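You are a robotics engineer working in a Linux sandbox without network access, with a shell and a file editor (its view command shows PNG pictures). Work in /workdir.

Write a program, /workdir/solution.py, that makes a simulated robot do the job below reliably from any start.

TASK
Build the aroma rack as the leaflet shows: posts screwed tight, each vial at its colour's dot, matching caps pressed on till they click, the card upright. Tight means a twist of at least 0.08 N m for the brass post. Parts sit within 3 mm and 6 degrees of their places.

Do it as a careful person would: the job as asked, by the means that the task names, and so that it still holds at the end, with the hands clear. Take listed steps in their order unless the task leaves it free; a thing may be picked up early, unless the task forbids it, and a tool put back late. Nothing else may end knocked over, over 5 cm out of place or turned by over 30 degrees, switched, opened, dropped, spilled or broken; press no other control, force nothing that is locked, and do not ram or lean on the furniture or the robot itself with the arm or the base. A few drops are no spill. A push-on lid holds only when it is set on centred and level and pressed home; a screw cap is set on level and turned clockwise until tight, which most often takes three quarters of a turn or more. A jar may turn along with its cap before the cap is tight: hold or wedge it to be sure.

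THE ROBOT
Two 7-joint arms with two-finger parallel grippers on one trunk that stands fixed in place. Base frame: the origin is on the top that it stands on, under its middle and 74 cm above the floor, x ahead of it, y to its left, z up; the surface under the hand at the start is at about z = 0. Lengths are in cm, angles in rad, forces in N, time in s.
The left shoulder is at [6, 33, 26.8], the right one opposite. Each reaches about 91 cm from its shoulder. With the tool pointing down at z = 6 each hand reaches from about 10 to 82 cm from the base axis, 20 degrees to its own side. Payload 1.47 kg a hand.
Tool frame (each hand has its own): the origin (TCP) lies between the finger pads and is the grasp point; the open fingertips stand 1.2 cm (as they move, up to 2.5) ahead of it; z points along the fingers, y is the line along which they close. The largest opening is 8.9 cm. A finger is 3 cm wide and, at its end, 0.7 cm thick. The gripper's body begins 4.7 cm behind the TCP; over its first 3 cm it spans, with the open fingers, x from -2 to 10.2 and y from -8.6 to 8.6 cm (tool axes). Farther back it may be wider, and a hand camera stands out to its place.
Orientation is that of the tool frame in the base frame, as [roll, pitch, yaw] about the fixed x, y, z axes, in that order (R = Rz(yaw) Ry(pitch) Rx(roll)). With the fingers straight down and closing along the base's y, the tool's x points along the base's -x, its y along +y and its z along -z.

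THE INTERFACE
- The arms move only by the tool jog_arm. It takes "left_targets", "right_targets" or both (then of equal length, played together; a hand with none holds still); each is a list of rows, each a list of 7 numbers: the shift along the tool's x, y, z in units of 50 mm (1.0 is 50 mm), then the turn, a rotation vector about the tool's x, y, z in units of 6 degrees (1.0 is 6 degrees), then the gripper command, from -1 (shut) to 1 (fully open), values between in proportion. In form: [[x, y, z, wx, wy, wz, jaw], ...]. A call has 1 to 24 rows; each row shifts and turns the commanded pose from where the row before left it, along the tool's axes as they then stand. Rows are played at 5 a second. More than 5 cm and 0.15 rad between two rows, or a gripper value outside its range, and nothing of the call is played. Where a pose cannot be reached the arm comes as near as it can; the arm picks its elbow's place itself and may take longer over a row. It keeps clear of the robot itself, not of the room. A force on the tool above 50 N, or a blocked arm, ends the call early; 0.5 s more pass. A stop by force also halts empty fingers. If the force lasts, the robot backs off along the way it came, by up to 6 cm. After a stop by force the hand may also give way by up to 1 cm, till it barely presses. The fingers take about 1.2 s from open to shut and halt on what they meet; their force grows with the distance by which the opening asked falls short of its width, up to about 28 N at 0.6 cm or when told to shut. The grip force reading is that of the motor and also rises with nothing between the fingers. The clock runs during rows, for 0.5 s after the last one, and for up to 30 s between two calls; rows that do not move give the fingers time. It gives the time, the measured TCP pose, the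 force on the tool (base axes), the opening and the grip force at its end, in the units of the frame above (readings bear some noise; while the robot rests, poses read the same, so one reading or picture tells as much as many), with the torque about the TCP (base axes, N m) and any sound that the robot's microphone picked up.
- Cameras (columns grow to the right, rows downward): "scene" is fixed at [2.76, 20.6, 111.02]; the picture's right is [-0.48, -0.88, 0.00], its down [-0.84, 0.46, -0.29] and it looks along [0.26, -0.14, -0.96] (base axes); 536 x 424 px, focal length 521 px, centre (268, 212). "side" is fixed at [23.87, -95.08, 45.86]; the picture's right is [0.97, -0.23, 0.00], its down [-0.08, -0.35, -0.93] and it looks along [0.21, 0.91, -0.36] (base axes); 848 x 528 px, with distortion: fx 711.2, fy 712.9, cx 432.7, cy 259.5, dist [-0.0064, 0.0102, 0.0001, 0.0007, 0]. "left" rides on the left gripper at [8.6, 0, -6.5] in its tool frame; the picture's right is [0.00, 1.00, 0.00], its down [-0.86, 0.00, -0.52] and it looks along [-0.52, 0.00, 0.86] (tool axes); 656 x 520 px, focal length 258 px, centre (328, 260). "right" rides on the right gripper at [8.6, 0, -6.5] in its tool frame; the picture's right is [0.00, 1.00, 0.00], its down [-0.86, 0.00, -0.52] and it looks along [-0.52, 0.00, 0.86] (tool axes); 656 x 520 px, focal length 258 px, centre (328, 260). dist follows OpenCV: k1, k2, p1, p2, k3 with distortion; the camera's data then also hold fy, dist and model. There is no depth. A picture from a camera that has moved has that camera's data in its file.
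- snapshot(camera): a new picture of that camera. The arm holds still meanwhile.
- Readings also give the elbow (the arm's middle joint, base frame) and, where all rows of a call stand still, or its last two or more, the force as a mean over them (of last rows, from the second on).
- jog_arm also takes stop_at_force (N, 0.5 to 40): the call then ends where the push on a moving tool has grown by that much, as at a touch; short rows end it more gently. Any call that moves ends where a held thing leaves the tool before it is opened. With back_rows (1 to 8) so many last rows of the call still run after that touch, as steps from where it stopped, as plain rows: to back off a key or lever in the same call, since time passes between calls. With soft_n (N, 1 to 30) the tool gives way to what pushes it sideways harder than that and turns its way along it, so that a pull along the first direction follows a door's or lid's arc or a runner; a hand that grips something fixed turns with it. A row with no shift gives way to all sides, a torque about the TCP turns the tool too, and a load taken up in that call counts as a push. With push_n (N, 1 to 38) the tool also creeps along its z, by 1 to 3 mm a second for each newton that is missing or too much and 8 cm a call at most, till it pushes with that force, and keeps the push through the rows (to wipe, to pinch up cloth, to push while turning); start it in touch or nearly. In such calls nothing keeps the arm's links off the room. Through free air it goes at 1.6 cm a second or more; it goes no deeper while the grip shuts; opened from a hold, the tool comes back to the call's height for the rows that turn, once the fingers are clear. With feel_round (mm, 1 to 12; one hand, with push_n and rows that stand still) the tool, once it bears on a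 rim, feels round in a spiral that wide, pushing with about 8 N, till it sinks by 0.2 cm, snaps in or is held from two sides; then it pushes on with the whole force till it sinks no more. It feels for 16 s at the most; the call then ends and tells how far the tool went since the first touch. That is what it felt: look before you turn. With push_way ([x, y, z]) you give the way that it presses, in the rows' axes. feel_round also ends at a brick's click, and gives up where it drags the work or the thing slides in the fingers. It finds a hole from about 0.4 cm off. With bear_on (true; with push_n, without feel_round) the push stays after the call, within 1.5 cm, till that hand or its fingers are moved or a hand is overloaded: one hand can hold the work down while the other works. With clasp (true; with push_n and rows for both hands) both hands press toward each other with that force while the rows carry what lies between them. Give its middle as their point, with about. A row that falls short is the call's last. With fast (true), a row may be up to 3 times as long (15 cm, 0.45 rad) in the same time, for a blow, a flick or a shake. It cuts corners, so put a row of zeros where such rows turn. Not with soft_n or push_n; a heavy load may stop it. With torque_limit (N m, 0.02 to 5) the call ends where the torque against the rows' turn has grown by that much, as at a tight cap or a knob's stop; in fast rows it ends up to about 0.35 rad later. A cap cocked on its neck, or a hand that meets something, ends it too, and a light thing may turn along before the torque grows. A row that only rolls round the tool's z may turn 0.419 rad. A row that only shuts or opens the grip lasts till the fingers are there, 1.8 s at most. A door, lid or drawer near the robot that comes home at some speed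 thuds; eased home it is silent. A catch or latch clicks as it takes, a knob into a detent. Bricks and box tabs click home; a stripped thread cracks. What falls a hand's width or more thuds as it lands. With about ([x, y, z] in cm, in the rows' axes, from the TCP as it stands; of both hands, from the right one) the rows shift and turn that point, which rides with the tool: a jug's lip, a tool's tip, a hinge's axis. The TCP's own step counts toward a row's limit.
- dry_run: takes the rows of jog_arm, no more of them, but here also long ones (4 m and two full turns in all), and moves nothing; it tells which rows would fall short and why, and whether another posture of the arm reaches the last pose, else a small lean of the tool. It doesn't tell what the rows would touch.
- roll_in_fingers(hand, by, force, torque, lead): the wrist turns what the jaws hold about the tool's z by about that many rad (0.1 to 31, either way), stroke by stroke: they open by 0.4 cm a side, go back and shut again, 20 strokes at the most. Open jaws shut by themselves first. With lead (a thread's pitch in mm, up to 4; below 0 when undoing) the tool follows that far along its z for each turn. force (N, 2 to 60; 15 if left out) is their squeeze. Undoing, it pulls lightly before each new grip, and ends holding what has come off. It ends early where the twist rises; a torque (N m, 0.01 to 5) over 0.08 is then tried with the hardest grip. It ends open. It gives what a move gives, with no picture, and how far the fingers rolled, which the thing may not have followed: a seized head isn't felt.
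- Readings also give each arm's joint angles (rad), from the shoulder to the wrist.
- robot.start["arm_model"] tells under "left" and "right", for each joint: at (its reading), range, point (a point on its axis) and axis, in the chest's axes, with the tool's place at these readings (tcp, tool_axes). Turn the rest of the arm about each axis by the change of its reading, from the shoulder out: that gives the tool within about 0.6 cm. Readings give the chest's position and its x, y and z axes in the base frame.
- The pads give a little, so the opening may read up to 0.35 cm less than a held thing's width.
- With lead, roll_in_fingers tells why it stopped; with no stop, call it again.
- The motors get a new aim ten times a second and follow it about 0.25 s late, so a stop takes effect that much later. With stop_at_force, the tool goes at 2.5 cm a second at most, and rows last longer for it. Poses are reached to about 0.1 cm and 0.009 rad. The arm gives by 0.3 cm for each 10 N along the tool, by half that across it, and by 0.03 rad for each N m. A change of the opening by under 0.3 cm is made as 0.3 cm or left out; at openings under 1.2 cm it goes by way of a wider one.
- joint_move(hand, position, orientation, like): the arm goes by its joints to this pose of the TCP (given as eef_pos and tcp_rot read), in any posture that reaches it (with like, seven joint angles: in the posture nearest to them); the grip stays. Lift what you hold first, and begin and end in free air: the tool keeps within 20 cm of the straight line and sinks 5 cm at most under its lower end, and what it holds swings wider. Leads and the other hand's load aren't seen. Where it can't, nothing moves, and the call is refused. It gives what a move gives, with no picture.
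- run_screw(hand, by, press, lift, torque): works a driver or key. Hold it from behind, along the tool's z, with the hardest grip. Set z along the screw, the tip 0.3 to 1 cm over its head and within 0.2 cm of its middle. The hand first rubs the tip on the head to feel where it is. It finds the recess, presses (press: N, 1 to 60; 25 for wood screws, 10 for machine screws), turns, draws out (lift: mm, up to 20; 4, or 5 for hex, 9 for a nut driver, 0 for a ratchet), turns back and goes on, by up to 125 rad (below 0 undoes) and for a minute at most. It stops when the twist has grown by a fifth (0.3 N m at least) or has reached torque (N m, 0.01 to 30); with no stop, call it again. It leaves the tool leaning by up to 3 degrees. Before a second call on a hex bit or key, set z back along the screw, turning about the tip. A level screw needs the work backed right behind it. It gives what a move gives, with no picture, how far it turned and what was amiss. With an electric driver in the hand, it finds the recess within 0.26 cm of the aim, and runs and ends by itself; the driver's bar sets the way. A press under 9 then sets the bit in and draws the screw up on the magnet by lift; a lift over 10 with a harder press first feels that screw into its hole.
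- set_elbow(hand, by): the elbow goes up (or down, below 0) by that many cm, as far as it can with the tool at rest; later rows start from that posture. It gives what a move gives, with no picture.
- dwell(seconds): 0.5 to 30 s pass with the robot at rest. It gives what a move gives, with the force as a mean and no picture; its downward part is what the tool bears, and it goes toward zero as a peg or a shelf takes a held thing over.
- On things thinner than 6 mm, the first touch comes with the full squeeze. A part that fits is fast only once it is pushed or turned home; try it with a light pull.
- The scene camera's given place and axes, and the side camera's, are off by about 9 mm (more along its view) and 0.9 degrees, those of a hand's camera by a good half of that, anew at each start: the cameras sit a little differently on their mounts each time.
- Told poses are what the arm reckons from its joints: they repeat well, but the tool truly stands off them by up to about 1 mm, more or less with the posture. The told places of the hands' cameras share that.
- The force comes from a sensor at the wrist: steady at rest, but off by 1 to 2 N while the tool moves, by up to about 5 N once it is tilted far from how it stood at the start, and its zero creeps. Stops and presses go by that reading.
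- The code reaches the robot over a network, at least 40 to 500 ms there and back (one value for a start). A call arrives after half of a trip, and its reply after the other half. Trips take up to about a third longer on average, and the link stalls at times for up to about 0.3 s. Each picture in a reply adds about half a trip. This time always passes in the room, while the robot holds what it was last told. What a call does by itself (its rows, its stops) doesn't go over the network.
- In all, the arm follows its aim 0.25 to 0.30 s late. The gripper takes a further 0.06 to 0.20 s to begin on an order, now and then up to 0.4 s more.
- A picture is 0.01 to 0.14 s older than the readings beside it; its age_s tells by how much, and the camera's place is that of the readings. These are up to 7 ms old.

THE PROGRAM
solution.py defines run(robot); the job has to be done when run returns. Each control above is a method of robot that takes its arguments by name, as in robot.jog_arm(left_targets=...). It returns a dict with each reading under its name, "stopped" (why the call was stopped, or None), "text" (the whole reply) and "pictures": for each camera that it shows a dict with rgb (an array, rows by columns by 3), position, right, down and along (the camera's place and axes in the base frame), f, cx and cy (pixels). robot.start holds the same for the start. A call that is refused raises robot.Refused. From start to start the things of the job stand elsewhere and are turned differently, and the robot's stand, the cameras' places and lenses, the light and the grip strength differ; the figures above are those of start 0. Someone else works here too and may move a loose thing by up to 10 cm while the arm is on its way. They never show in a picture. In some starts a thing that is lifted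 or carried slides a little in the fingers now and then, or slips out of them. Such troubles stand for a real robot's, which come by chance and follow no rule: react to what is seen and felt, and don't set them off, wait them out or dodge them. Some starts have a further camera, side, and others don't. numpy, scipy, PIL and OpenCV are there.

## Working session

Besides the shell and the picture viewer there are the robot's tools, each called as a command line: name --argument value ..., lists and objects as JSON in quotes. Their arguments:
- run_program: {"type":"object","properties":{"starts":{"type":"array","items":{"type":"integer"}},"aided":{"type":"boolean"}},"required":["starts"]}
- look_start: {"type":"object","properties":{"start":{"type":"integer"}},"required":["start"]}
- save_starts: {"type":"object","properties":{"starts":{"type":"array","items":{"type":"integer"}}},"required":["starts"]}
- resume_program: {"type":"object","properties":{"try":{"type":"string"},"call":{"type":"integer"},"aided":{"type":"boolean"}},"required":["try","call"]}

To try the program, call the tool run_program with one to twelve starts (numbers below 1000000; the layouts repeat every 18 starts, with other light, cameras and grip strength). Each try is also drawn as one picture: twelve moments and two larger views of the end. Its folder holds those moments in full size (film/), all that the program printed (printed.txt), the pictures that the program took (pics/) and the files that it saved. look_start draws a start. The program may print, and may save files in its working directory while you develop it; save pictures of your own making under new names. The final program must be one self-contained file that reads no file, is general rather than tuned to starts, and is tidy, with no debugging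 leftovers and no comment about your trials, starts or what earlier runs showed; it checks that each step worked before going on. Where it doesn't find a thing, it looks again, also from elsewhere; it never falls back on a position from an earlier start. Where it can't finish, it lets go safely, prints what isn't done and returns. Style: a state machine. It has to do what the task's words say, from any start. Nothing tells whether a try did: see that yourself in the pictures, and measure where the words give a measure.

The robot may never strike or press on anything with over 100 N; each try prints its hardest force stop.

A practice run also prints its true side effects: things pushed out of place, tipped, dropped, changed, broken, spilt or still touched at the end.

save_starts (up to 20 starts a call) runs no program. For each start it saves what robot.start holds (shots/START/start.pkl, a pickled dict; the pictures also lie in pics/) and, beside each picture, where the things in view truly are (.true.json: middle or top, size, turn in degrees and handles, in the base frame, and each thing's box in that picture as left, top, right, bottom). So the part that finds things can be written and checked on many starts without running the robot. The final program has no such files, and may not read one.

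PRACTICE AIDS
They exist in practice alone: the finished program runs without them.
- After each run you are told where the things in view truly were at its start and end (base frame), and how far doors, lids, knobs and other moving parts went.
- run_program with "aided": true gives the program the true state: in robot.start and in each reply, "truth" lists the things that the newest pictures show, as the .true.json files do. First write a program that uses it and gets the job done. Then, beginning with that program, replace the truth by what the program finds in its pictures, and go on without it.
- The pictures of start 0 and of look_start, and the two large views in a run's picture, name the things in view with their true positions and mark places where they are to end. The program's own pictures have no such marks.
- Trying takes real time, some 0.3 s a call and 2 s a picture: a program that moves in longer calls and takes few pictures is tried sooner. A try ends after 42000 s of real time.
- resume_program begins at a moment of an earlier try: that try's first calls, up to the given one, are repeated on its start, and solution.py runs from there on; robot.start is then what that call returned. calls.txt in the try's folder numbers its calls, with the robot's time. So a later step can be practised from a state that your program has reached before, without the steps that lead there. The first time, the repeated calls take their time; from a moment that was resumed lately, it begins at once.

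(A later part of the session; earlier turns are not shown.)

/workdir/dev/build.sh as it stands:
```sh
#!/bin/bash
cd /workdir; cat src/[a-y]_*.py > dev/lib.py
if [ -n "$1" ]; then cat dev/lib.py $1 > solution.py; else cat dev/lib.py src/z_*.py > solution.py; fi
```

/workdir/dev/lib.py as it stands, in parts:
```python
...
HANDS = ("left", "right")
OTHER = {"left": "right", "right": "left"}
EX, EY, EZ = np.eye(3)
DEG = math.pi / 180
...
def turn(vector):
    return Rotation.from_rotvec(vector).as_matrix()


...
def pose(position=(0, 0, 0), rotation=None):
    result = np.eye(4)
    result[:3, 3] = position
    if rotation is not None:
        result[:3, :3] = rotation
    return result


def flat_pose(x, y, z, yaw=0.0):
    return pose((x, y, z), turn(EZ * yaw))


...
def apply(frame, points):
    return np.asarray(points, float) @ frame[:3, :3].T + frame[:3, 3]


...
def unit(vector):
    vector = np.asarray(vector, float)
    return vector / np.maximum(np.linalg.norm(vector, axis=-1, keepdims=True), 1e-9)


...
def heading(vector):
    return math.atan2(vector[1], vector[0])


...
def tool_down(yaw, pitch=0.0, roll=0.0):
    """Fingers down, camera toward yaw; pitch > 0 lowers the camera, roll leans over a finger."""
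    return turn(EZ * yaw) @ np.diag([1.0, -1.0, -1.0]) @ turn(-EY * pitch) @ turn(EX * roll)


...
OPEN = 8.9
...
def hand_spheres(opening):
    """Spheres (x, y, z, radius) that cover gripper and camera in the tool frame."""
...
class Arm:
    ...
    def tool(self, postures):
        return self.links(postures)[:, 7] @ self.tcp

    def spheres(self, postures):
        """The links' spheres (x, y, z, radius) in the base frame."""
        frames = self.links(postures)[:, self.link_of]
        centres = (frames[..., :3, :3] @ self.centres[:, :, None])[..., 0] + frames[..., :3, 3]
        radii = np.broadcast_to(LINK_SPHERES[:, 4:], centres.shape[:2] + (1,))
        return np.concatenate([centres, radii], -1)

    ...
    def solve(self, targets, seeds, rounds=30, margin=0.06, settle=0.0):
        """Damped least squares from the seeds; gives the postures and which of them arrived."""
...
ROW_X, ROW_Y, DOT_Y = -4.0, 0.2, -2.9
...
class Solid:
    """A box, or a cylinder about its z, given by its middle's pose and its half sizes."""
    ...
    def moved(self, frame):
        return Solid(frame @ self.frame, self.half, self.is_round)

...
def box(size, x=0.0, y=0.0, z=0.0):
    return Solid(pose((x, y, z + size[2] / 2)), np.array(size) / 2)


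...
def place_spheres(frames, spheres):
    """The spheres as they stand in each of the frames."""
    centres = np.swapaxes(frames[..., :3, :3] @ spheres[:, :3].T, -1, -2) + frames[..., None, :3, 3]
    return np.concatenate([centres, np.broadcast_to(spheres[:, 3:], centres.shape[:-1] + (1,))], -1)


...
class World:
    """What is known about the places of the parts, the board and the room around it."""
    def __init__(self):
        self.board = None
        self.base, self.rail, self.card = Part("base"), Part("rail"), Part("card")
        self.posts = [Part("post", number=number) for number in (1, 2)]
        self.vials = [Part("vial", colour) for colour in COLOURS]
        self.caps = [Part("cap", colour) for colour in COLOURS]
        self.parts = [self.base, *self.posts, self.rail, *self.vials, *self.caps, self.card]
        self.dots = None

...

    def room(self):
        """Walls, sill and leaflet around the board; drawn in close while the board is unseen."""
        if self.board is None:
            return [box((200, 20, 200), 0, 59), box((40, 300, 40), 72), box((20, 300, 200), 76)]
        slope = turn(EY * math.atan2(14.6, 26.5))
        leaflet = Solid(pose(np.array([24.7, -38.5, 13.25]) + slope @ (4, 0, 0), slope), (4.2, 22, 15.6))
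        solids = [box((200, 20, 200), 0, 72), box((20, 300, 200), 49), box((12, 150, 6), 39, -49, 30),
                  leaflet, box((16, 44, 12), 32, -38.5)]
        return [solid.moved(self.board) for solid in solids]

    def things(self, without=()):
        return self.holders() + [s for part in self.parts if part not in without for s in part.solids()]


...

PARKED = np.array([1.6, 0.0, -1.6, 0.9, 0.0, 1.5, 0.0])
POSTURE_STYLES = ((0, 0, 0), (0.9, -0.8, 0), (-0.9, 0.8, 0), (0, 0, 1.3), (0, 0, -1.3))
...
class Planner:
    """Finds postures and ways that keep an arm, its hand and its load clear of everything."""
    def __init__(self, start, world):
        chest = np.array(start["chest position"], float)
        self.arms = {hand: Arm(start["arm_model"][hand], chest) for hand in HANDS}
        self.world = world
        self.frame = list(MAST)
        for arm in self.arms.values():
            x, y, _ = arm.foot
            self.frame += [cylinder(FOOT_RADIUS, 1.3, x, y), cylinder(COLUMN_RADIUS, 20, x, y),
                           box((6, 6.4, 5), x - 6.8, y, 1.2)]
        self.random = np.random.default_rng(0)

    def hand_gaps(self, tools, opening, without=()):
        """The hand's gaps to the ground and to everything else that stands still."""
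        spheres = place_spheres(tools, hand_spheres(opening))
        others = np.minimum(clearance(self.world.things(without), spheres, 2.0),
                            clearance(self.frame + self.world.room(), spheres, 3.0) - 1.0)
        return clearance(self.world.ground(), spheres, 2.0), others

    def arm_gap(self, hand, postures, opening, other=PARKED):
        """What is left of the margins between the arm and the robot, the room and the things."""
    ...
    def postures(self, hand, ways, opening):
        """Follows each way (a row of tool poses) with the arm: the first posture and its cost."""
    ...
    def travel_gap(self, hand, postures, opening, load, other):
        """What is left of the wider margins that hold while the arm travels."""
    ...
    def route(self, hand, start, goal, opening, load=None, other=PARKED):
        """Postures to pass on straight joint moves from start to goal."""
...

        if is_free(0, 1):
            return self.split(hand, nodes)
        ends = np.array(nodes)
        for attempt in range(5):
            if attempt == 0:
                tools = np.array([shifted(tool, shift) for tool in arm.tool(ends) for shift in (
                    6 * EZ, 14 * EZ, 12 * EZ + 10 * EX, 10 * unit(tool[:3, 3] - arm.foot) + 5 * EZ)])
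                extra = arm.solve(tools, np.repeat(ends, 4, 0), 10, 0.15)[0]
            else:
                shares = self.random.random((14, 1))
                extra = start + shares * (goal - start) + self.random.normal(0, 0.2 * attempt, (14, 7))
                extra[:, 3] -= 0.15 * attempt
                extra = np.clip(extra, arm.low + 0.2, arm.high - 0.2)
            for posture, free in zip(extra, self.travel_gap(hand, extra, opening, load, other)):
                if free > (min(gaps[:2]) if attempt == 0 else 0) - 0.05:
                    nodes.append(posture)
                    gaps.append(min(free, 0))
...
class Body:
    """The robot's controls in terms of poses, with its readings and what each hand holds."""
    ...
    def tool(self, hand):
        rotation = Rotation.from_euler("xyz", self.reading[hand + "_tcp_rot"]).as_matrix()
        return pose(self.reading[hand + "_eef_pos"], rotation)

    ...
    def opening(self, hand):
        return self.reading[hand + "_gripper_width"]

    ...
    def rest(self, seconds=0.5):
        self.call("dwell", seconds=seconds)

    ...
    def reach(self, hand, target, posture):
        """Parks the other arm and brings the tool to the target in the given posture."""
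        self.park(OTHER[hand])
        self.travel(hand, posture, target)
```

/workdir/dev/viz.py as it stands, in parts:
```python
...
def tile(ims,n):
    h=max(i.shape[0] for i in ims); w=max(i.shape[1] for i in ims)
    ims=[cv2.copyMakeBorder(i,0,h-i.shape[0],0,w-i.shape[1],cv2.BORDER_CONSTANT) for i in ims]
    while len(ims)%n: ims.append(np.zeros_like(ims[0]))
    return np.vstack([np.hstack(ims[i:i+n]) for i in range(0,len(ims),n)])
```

```bash
cd /workdir && cat > dev/t6.py <<'EOF'
import sys,pickle,time; sys.path.insert(0,'/workdir/dev')
from lib import *
np.set_printoptions(precision=1,suppress=True,linewidth=200)
for s in (15,16):
    d=pickle.load(open(f'shots/{s}/start.pkl','rb'))
    w=World(); pl=Planner(d,w)
    q={h:np.array(d[h+'_joint angles']) for h in HANDS}
    line=q['left']+np.linspace(0,1,11)[:,None]*(PARKED-q['left'])
    print(pl.travel_gap('left',line,8.9,None,q['right']))
    print(pl.arm_gap('left',line,8.9,q['right']))
    print(pl.arms['left'].tool(line)[:,:3,3].T)
    print(pl.arms['left'].spheres(line)[:,:,1].max(1), pl.arms['left'].spheres(line)[:,:,1].argmax(1))
    print(pl.arms['left'].spheres(line)[:,3,:3].T)
EOF
python dev/t6.py
```

```text
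[ -0.2  -0.8  -3.6  -6.6  -9.4 -11.2 -11.7 -10.7  -8.2  -4.4  -0.8]
[  1.3   0.7  -2.1  -5.1  -7.9  -9.7 -10.2  -9.2  -6.7  -2.9   0.7]
[[36.2 38.7 40.6 42.7 45.3 48.1 51.1 53.8 55.8 56.6 55.5]
 [36.8 35.6 35.7 36.9 38.4 39.7 40.5 40.3 39.  36.5 33. ]
 [31.2 37.7 43.2 47.5 50.6 52.8 54.8 57.  60.2 64.6 70.4]]
[40.9 42.6 45.4 48.4 51.2 53.  53.5 52.5 50.  46.2 42. ] [21 21 21 21 21 21 21 21 21 21 12]
[[13.1 11.4  9.4  7.2  4.9  2.7  0.6 -1.  -2.3 -3.1 -3.3]
 [27.  25.4 24.3 23.8 23.8 24.3 25.4 26.9 28.8 31.  33.3]
 [26.4 26.4 26.4 26.4 26.3 26.3 26.3 26.3 26.3 26.3 26.3]]
[-16.5 -16.2 -15.7 -16.  -17.4 -16.9 -17.3 -16.  -13.8  -7.3  -0.8]
[-15.  -14.7 -14.2 -14.5 -15.9 -15.4 -15.8 -14.5 -12.3  -5.8   0.7]
[[21.5 25.2 28.  30.8 34.3 38.7 43.7 48.8 53.1 55.6 55.5]
 [58.  57.5 57.2 57.6 58.1 58.  56.7 53.6 48.5 41.4 33. ]
 [36.  42.  47.  50.7 53.2 54.9 56.3 58.1 60.9 64.9 70.4]]
[58.1 56.5 56.3 57.3 60.  62.1 62.3 60.2 55.6 49.1 42. ] [25 27 27 27 21 21 21 21 21 21 12]
[[15.  15.3 14.4 12.6 10.   7.   3.9  0.9 -1.4 -2.8 -3.3]
 [35.2 32.1 29.  26.4 24.6 23.7 23.9 25.2 27.3 30.1 33.3]
 [26.4 26.4 26.4 26.4 26.3 26.3 26.3 26.3 26.3 26.3 26.3]]
```

```bash
cd /workdir && python - <<'EOF'
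import re
p='src/c_world.py'; s=open(p).read()
old=s[s.index('    def room(self):'):s.index('    def things(self')]
new='''    def room(self):
        """Walls, sill and leaflet around the board, or around all its likely places while unseen."""
        slope = turn(EY * math.atan2(14.6, 26.5))
        leaflet = Solid(pose(np.array([24.7, -38.5, 13.25]) + slope @ (4, 0, 0), slope), (4.2, 22, 15.6))
        solids = [box((200, 20, 200), 0, 72), box((20, 300, 200), 49), box((12, 150, 6), 39, -49, 30),
                  leaflet, box((16, 44, 12), 32, -38.5)]
        boards = [flat_pose(29, y, 0) for y in (self.least_y, 9)] if self.board is None else [self.board]
        return [solid.moved(board) for board in boards for solid in solids]

'''
s=s.replace(old,new).replace("        self.board = None\n","        self.board, self.least_y = None, -13.0\n")
open(p,'w').write(s)
p='src/d_plan.py'; s=open(p).read()
s=s.replace("PARKED = np.array([1.6, 0.0, -1.6, 0.9, 0.0, 1.5, 0.0])","PARKED = np.array([1.6, 0.0, -1.75, 0.7, 0.0, 1.7, 0.0])")
s=s.replace('''        self.random = np.random.default_rng(0)
''','''        self.random = np.random.default_rng(0)
        posture, arm = np.array([start["left_joint angles"]], float), self.arms["left"]
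        spheres = np.vstack([arm.spheres(posture)[0], place_spheres(arm.tool(posture)[0], hand_spheres(OPEN))])
        world.least_y = max(world.least_y, (spheres[:, 1] + spheres[:, 3]).max() - 61)
''')
s=s.replace('''                extra = arm.solve(tools, np.repeat(ends, 4, 0), 10, 0.15)[0]
''','''                upright = ends * (1, 0, 1, 0, 0, 0, 1) + (0, 0, 0, 1.1, 0, 1.6, 0)
                extra = np.vstack([arm.solve(tools, np.repeat(ends, 4, 0), 10, 0.15)[0], upright])
''')
open(p,'w').write(s)
EOF
cat > dev/t4.py <<'EOF'
import sys,pickle,time; sys.path.insert(0,'/workdir/dev')
from lib import *
np.set_printoptions(precision=2,suppress=True,linewidth=200)
d=pickle.load(open(f'shots/0/start.pkl','rb'))
w=World(); pl=Planner(d,w)
for h in HANDS: print(pl.arms[h].tool(PARKED[None])[0], pl.travel_gap(h,PARKED[None],8.9,None,PARKED))
for s in list(range(18))+list(range(100,118)):
    d=pickle.load(open(f'shots/{s}/start.pkl','rb'))
    w=World(); pl=Planner(d,w); t=time.time()
    q={h:np.array(d[h+'_joint angles']) for h in HANDS}
    g0=[pl.travel_gap(h,q[h][None],8.9,None,q[OTHER[h]])[0] for h in HANDS]
    try:
        r=pl.route('left',q['left'],PARKED,8.9,None,q['right'])
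        T=pose((25,-20,28),tool_down(0,15*DEG))
        g,c=pl.postures('right',T[None,None],8.9)
        r2=pl.route('right',q['right'],g[0],8.9)
        print(s,np.array(g0),len(r),len(r2),c,round(time.time()-t,2))
    except Trouble as e: print(s,g0,e)
EOF
dev/build.sh dev/p2.py; python dev/t4.py
```

```text
[[ 0.73  0.15  0.67 49.18]
 [ 0.11 -0.99  0.1  39.53]
 [ 0.68 -0.   -0.74 74.24]
 [ 0.    0.    0.    1.  ]] [0.5]
[[  0.73  -0.15   0.67  49.18]
 [ -0.11  -0.99  -0.1  -39.52]
 [  0.68  -0.    -0.74  74.23]
 [  0.     0.     0.     1.  ]] [0.5]
0 [-2.   0.5] 1 1 [0.02] 0.04
1 [-2.   0.5] 2 1 [0.02] 0.03
2 [-2.   0.5] 2 1 [0.02] 0.04
3 [-2.   0.5] 1 1 [0.02] 0.03
4 [-0.85  0.5 ] 1 1 [0.02] 0.03
5 [0.5 0.5] 1 1 [0.02] 0.03
6 [0.21 0.5 ] 1 1 [0.02] 0.03
7 [0.5 0.5] 1 1 [0.02] 0.03
8 [-2.   0.5] 1 1 [0.02] 0.03
9 [-2.   0.5] 1 1 [0.02] 0.03
10 [-2.   0.5] 2 1 [0.02] 0.05
11 [-2.   0.5] 1 1 [0.02] 0.03
12 [-0.41  0.5 ] 2 1 [0.02] 0.04
13 [-2.   0.5] 2 1 [0.02] 0.05
14 [-2.   0.5] 1 1 [0.02] 0.03
15 [np.float64(-0.22433767549755013), np.float64(0.5)] the left arm has no free way
16 [-2.   0.5] 2 1 [0.02] 0.14
17 [-2.   0.5] 1 1 [0.02] 0.03
100 [-2.   0.5] 2 1 [0.02] 0.05
101 [-2.   0.5] 1 1 [0.02] 0.03
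102 [0.5 0.5] 1 1 [0.02] 0.03
103 [-2.   0.5] 1 1 [0.02] 0.03
104 [-2.   0.5] 1 1 [0.02] 0.03
105 [np.float64(0.5), np.float64(0.5)] the left arm has no free way
106 [-2.   0.5] 2 1 [0.02] 0.03
107 [-2.   0.5] 2 1 [0.02] 0.03
108 [-2.   0.5] 2 1 [0.02] 0.07
109 [-2.   0.5] 1 1 [0.02] 0.03
110 [-2.   0.5] 1 1 [0.02] 0.03
111 [-2.   0.5] 2 1 [0.02] 0.06
112 [-1.82  0.5 ] 2 1 [0.02] 0.05
113 [0.17 0.5 ] 1 1 [0.02] 0.03
114 [0.4 0.5] 1 1 [0.02] 0.03
115 [0.5 0.5] 1 1 [0.02] 0.03
116 [-2.   0.5] 1 1 [0.02] 0.03
117 [-2.   0.5] 2 1 [0.02] 0.07
```

```bash
cd /workdir && sed -i 's/max() - 61)/max() - 58.9)/; s/PARKED = np.array(\[1.6, 0.0, -1.75, 0.7, 0.0, 1.7, 0.0\])/PARKED = np.array([1.6, 0.0, -1.6, 0.7, 0.0, 1.7, 0.0])/' src/d_plan.py && dev/build.sh dev/p2.py; cat > dev/t6.py <<'EOF'
import sys,pickle,time; sys.path.insert(0,'/workdir/dev')
from lib import *
np.set_printoptions(precision=1,suppress=True,linewidth=200)
d=pickle.load(open(f'shots/15/start.pkl','rb'))
w=World(); pl=Planner(d,w)
a=pl.arms['left']
print(w.least_y,a.sense,a.axis,a.point,pl.arms['right'].sense,pl.arms['right'].axis)
for q in (PARKED,[0,0,0,0.7,0,1.7,0],[-0.8,0,0.5,1.1,0,1.6,2.7],[-0.8,0,0.8,1.1,0,1.6,2.7]):
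    print(q,a.spheres(np.array([q]))[0][[3,10,12,16,21,27]],pl.travel_gap('left',np.array([q]),8.9,None,PARKED))
EOF
python dev/t6.py
```

```text
-12.675662324502447 -1.0 [[ 0.  0. -1.]
 [-0.  1.  0.]
 [-0.  0. -1.]
 [-0.  1.  0.]
 [ 0. -0. -1.]
 [-0.  1.  0.]
 [ 0. -0. -1.]] [[  6.   33.   26.8]
 [  6.   33.   26.8]
 [  6.   33.   56.1]
 [ 11.2  33.   56.1]
 [  3.5  33.   90.3]
 [  3.5  33.   90.3]
 [ -4.1  33.  100.1]] 1.0 [[ 0.  0.  1.]
 [-0.  1.  0.]
 [ 0.  0.  1.]
 [-0.  1. -0.]
 [-0. -0.  1.]
 [-0.  1.  0.]
 [ 0. -0.  1.]]
[ 1.6  0.  -1.6  0.7  0.   1.7  0. ] [[-3.3 33.3 26.3  5.2]
 [11.2 33.  56.1  5. ]
 [11.2 42.  56.1  4.8]
 [12.3 33.  69.4  4.6]
 [27.3 41.5 87.3  4.2]
 [37.8 33.  87.1  4.2]] [-0.5]
[0, 0, 0, 0.7, 0, 1.7, 0] [[ 6.  23.7 26.3  5.2]
 [11.2 33.  56.1  5. ]
 [11.2 42.  56.1  4.8]
 [12.3 33.  69.4  4.6]
 [27.3 41.5 87.3  4.2]
 [37.8 33.  87.1  4.2]] [-0.5]
[-0.8, 0, 0.5, 1.1, 0, 1.6, 2.7] [[12.7 26.5 26.3  5.2]
 [11.  34.6 56.1  5. ]
 [ 8.3 43.2 56.1  4.8]
 [16.9 36.4 68.   4.6]
 [34.3 50.6 78.5  4.2]
 [46.3 45.5 75.3  4.2]] [-9.9]
[-0.8, 0, 0.8, 1.1, 0, 1.6, 2.7] [[12.7 26.5 26.3  5.2]
 [11.2 33.  56.1  5. ]
 [11.2 42.  56.1  4.8]
 [17.4 33.  68.   4.6]
 [38.2 41.5 78.5  4.2]
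 [48.2 33.  75.3  4.2]] [-0.5]
```

```bash
cd /workdir && python - <<'EOF'
p='src/d_plan.py'; s=open(p).read()
s=s.replace('''                upright = ends * (1, 0, 1, 0, 0, 0, 1) + (0, 0, 0, 1.1, 0, 1.6, 0)
''','''                upright = np.array([(end[0], 0, -end[0], 1.1, 0, 1.6, end[6]) for end in ends])
''')
open(p,'w').write(s)
EOF
dev/build.sh dev/p2.py; python dev/t4.py | tail -36 | awk '{printf "%s | ", $0} END {print ""}'
```

```text
0 [0.1 0.5] 1 1 [0.02] 0.04 | 1 [0.1 0.5] 1 1 [0.02] 0.03 | 2 [0.1 0.5] 2 1 [0.02] 0.04 | 3 [0.1 0.5] 1 1 [0.02] 0.03 | 4 [0.1 0.5] 2 1 [0.02] 0.05 | 5 [0.5 0.5] 1 1 [0.02] 0.03 | 6 [0.21 0.5 ] 2 1 [0.02] 0.05 | 7 [0.5 0.5] 1 1 [0.02] 0.03 | 8 [0.1 0.5] 1 1 [0.02] 0.03 | 9 [0.1 0.5] 1 1 [0.02] 0.04 | 10 [0.1 0.5] 2 1 [0.02] 0.05 | 11 [0.1 0.5] 1 1 [0.02] 0.03 | 12 [0.1 0.5] 2 1 [0.02] 0.06 | 13 [0.1 0.5] 1 1 [0.02] 0.03 | 14 [0.1 0.5] 1 1 [0.02] 0.03 | 15 [0.1 0.5] 2 1 [0.02] 0.07 | 16 [0.1 0.5] 2 1 [0.02] 0.16 | 17 [0.1 0.5] 1 1 [0.02] 0.03 | 100 [0.1 0.5] 2 1 [0.02] 0.04 | 101 [0.1 0.5] 1 1 [0.02] 0.03 | 102 [0.5 0.5] 1 1 [0.02] 0.03 | 103 [0.1 0.5] 1 1 [0.02] 0.03 | 104 [0.1 0.5] 1 1 [0.02] 0.03 | 105 [0.5 0.5] 2 1 [0.02] 0.07 | 106 [0.1 0.5] 2 1 [0.02] 0.03 | 107 [0.1 0.5] 1 1 [0.02] 0.03 | 108 [0.1 0.5] 2 1 [0.02] 0.05 | 109 [0.1 0.5] 1 1 [0.02] 0.03 | 110 [0.1 0.5] 1 1 [0.02] 0.03 | 111 [0.1 0.5] 2 1 [0.02] 0.05 | 112 [0.1 0.5] 2 1 [0.02] 0.05 | 113 [0.17 0.5 ] 2 1 [0.02] 0.05 | 114 [0.4 0.5] 2 1 [0.02] 0.05 | 115 [0.5 0.5] 1 1 [0.02] 0.03 | 116 [0.1 0.5] 1 1 [0.02] 0.03 | 117 [-0.37  0.5 ] 2 1 [0.02] 0.06 | 
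```

```bash
cd /workdir && cat > dev/p3.py <<'EOF'

import pickle, sys, time
SURVEY = ((32, -36, 0), (28, -44, 90), (28, -22, -90), (30, -12, 0), (42, -6, 0), (30, -10, 100))
SIGHT = unit(np.array([-0.27, 0, 0.96]))
CAMERA = np.array([8.6, 0, -6.5])
def truth_pose(t):
    return t
def run(robot):
    world = World(); planner = Planner(robot.start, world); body = Body(robot, planner)
    log = []; seen = {}
    def snap(hand, tag):
        r = robot.snapshot(camera=hand)
        for t in r.get('truth', []): seen[(t['name'], tuple(np.round(np.array(t['centre'])/2)) if 'post' in t['name'] else 0)] = t
        p = dict(r['pictures'][hand]); p['rgb'] = cv2.imencode('.png', p['rgb'])[1]
        log.append(dict(cam=hand, tag=tag, pic=p, tool=body.tool(hand), opening=body.opening(hand), q=body.posture(hand)))
    for t in robot.start['truth']: seen[(t['name'], tuple(np.round(np.array(t['centre'])/2)) if 'post' in t['name'] else 0)] = t
    def visit(hand, tools, tag):
        tools = np.array(tools)
        a, b = planner.hand_gaps(tools, OPEN)
        q, c = planner.postures(hand, tools[:, None], OPEN)
        c[(a < 1.9) | (b < 1.9)] = np.inf
        c += 0.1 * np.arange(len(c))
        k = int(np.argmin(c))
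        if not np.isfinite(c[k]): print('skip', hand, tag); return
        try:
            body.reach(hand, tools[k], q[k]); body.rest(); snap(hand, tag)
        except Trouble as e: print('trouble', hand, tag, e)
    for hand, side in (('right', 1), ('left', -1)):
        for x, y, yaw in SURVEY:
            visit(hand, [pose((x, (y + dy) * side, 24), tool_down(yaw * side * DEG)) for dy in (0, 4, 8, 12)], 'survey')
        if hand == 'right':
            b = [t for t in seen.values() if 'board' in t['name']][0]
            world.board = flat_pose(*b['centre'][:2], 0, (b['yaw'] + 90) * DEG)
    t = [t for t in seen.values() if 'base' in t['name']][0]
    world.base.pose = flat_pose(*t['centre'][:2], t['foot_top_z'][0], t['yaw'] * DEG)
    for t in seen.values():
        for part in world.vials + world.caps + [world.card]:
            if t['name'] == {'red': 'cherry', 'yellow': 'lemon', 'green': 'mint', 'purple': 'violet', 'black': 'pepper', None: 'key'}[part.colour] + ' ' + part.kind:
                part.pose = flat_pose(*t['centre'][:2], 0.9, t['yaw'] * DEG)
    target = apply(world.base.pose, (ROW_X, 0, 2.2))
    for hand in ('left', 'right'):
        bearing = heading(target - planner.arms[hand].foot)
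        for yaw, pitch, roll in ((-100, 22, 0), (-100, -22, 0), (0, 0, 25), (0, 0, -25), (100, 22, 0), (100, -22, 0)):
            tools = []
            for d, s, k in itertools.product((18, 22), (1, 0.6), (0, 20, -20)):
                R = tool_down(bearing + (yaw + k) * DEG, pitch * s * DEG, roll * s * DEG)
                tools.append(pose(target - R @ (CAMERA + d * SIGHT), R))
            visit(hand, tools, 'calib')
    print('t', body.reading['t'], len(log))
    pickle.dump(dict(log=log, truth=list(seen.values()), start={k: v for k, v in robot.start.items() if k != 'pictures'}), open('log.pkl', 'wb'))
EOF
dev/build.sh dev/p3.py; python -c "
import sys; sys.path.insert(0,'dev')
from lib import *
print(tool_down(0,0.3).round(2))"
```

```text
[[ 0.96  0.   -0.3 ]
 [ 0.   -1.    0.  ]
 [-0.3   0.   -0.96]]
```

run_program --starts '[0,7]' --aided true

```text
start 0: the program ran to its end; ended at 137 s after 79 calls; force stops 0; side effects: none; picture: runs/006_start0/film.png
truly, at the start (base frame, cm): aroma rack base middle [22.7, 6.3, 2.6], turned 86.0 degrees; holed rail middle [43.6, 14.7, 1.4], turned 56.0 degrees; cherry vial middle [32.0, 32.9, 5.8], turned -91.0 degrees; lemon vial middle [29.2, 39.9, 5.8], turned -91.0 degrees; mint vial middle [39.0, 32.7, 5.8], turned -91.0 degrees; violet vial middle [22.2, 40.1, 5.8], turned -91.0 degrees; pepper vial middle [36.2, 39.8, 5.8], turned -91.0 degrees; key card middle [43.0, -20.3, 5.4], turned -91.0 degrees; brass post middle [19.1, 32.6, 1.7], turned 119.0 degrees; brass post middle [23.6, -17.0, 3.7], turned -91.0 degrees; red vial cap middle [26.2, -29.2, 1.8], turned 84.0 degrees; yellow vial cap middle [31.0, -19.2, 1.8], turned 133.0 degrees; green vial cap middle [35.4,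 -26.7, 1.8], turned -6.0 degrees; purple vial cap middle [40.0, -14.9, 1.8], turned 88.0 degrees; black vial cap middle [23.0, -22.4, 1.8], turned 154.0 degrees; beige work board middle [34.1, 7.8, 1.6], turned -91.0 degrees
truly, at the end (base frame, cm): aroma rack base middle [22.7, 6.3, 2.6], turned 86.0 degrees; holed rail middle [43.6, 14.7, 1.4], turned 56.0 degrees; cherry vial middle [32.0, 32.9, 5.8], turned -91.0 degrees; lemon vial middle [29.2, 39.9, 5.8], turned -91.0 degrees; mint vial middle [39.0, 32.7, 5.8], turned -91.0 degrees; violet vial middle [22.2, 40.1, 5.8], turned -91.0 degrees; pepper vial middle [36.2, 39.8, 5.8], turned -91.0 degrees; key card middle [43.0, -20.3, 5.4], turned -91.0 degrees; brass post middle [19.1, 32.6, 1.7], turned 119.0 degrees; brass post middle [23.6, -17.0, 3.7], turned -91.0 degrees; red vial cap middle [26.2, -29.2, 1.8], turned 84.0 degrees; yellow vial cap middle [31.0, -19.2, 1.8], turned 133.0 degrees; green vial cap middle [35.4, -26.7, 1.8], turned -6.0 degrees; purple vial cap middle [40.0, -14.9, 1.8], turned 88.0 degrees; black vial cap middle [23.0, -22.4, 1.8], turned 154.0 degrees; beige work board middle [34.1, 7.8, 1.6], turned -91.0 degrees
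t 136.7 24

start 7: the program ran to its end; ended at 122 s after 68 calls; force stops 0; side effects: none; picture: runs/006_start7/film.png
truly, at the start (base frame, cm): aroma rack base middle [15.6, -6.8, 2.3], turned -102.0 degrees; holed rail middle [49.8, -5.2, 1.4], turned -121.0 degrees; cherry vial middle [33.2, 12.2, 5.8], turned -90.0 degrees; lemon vial middle [30.2, 19.2, 5.8], turned -90.0 degrees; mint vial middle [40.2, 12.2, 5.8], turned -90.0 degrees; violet vial middle [23.2, 19.2, 5.8], turned -90.0 degrees; pepper vial middle [37.2, 19.2, 5.8], turned -90.0 degrees; key card middle [45.2, -40.8, 5.4], turned -90.0 degrees; brass post middle [26.4, 9.0, 1.7], turned -71.0 degrees; brass post middle [17.5, -31.0, 0.8], turned -81.0 degrees; red vial cap middle [30.2, -44.8, 1.8], turned -90.0 degrees; yellow vial cap middle [34.8, -35.0, 1.8], turned 51.0 degrees; green vial cap middle [37.1, -43.0, 1.8], turned 73.0 degrees; purple vial cap middle [39.7, -37.8, 1.8], turned -90.0 degrees; black vial cap middle [9.0, -43.2, 0.9], turned 92.0 degrees; aroma rack leaflet middle [62.7, -51.8, 13.3], turned -90.0 degrees
truly, at the end (base frame, cm): aroma rack base middle [15.6, -6.8, 2.3], turned -102.0 degrees; holed rail middle [49.8, -5.2, 1.4], turned -121.0 degrees; cherry vial middle [33.2, 12.2, 5.8], turned -90.0 degrees; lemon vial middle [30.2, 19.2, 5.8], turned -90.0 degrees; mint vial middle [40.2, 12.2, 5.8], turned -90.0 degrees; violet vial middle [23.2, 19.2, 5.8], turned -90.0 degrees; pepper vial middle [37.2, 19.2, 5.8], turned -90.0 degrees; key card middle [45.2, -40.8, 5.4], turned -90.0 degrees; brass post middle [26.4, 9.0, 1.7], turned -71.0 degrees; brass post middle [17.5, -31.0, 0.8], turned -81.0 degrees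; red vial cap middle [30.2, -44.8, 1.8], turned -90.0 degrees; yellow vial cap middle [34.8, -35.0, 1.8], turned 51.0 degrees; green vial cap middle [37.1, -43.0, 1.8], turned 73.0 degrees; purple vial cap middle [39.7, -37.8, 1.8], turned -90.0 degrees; black vial cap middle [9.0, -43.2, 0.9], turned 92.0 degrees; beige work board middle [35.7, -12.8, 1.6], turned -90.0 degrees
skip left calib
skip left calib
skip right calib
skip right calib
t 121.3 20
```

```bash
cd /workdir && mkdir -p data && cp runs/006_start0/log.pkl data/0.pkl && cp runs/006_start7/log.pkl data/7.pkl && python -c "
import pickle,numpy as np,cv2,sys
sys.path.insert(0,'dev')
from viz import *
L=pickle.load(open('data/7.pkl','rb'))['log']
cv2.imwrite('v/a.jpg',cv2.resize(tile([cv2.imdecode(l['pic']['rgb'],1)[:,:,::-1] for l in L[:16]],4),None,fx=0.7,fy=0.7,interpolation=cv2.INTER_AREA))
"; du -sh runs/006_start0 data/0.pkl; df -h /workdir | tail -1
```

```text
29M	runs/006_start0
12M	data/0.pkl
/dev/vda        252G  1.8G   80G   3% /
```

View /workdir/v/a.jpg

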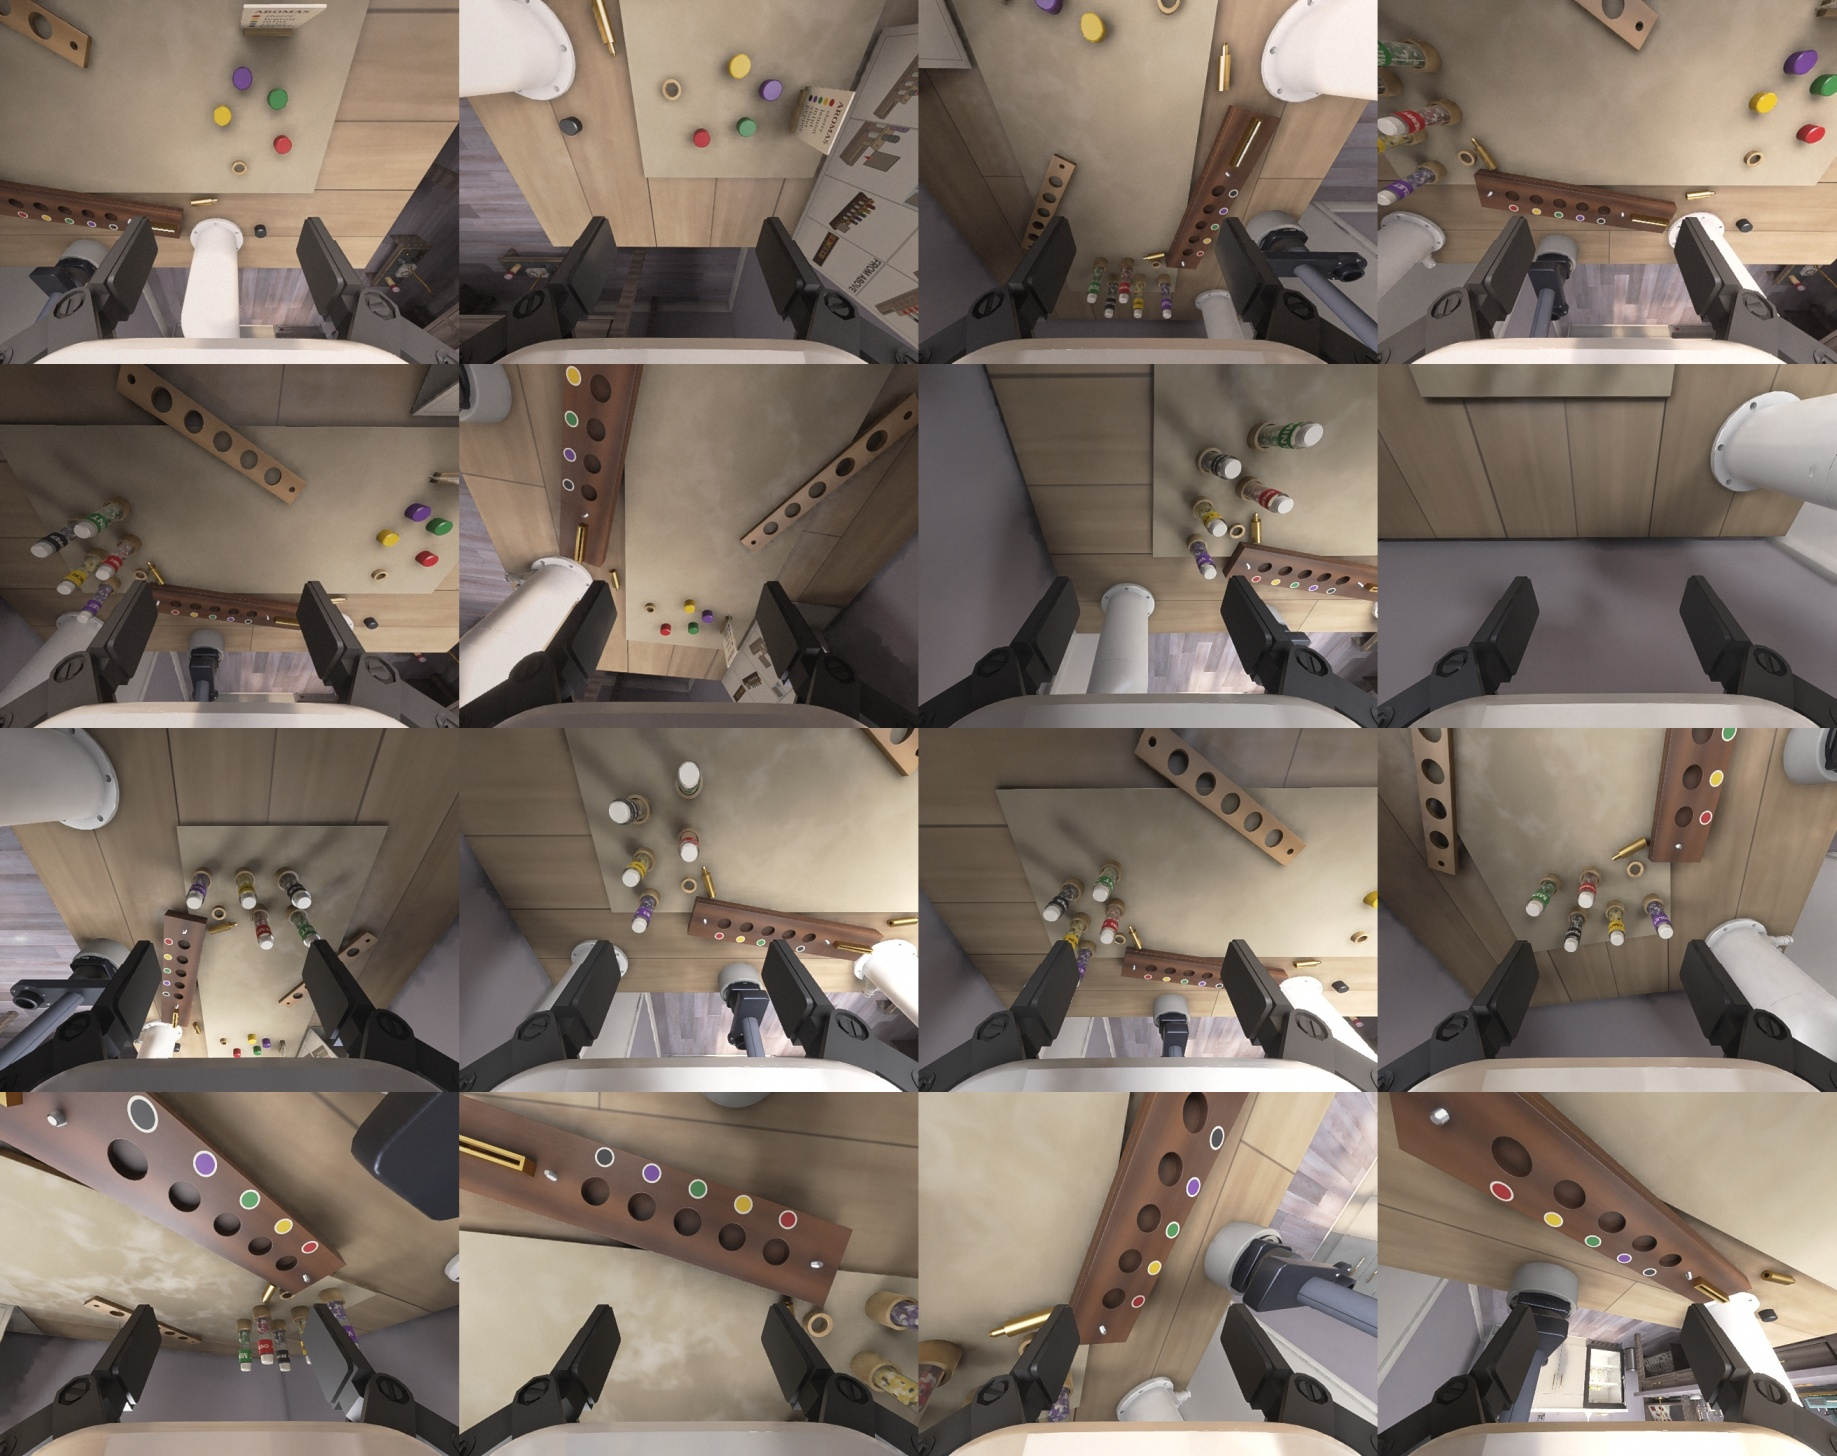

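```bash
cd /workdir && python - <<'EOF'
s=open('dev/p3.py').read()
s=s.replace("SURVEY = ((32, -36, 0), (28, -44, 90), (28, -22, -90), (30, -12, 0), (42, -6, 0), (30, -10, 100))","SURVEY = ((32, -36, 0), (28, -46, 90), (26, -18, -90), (24, -8, 0), (42, -12, 0), (30, -10, 100))")
s=s.replace("tool_down(yaw * side * DEG))","tool_down(yaw * side * DEG, -15 * DEG))")
open('dev/p3.py','w').write(s)
EOF
dev/build.sh dev/p3.py
```

```text
(no output)
```

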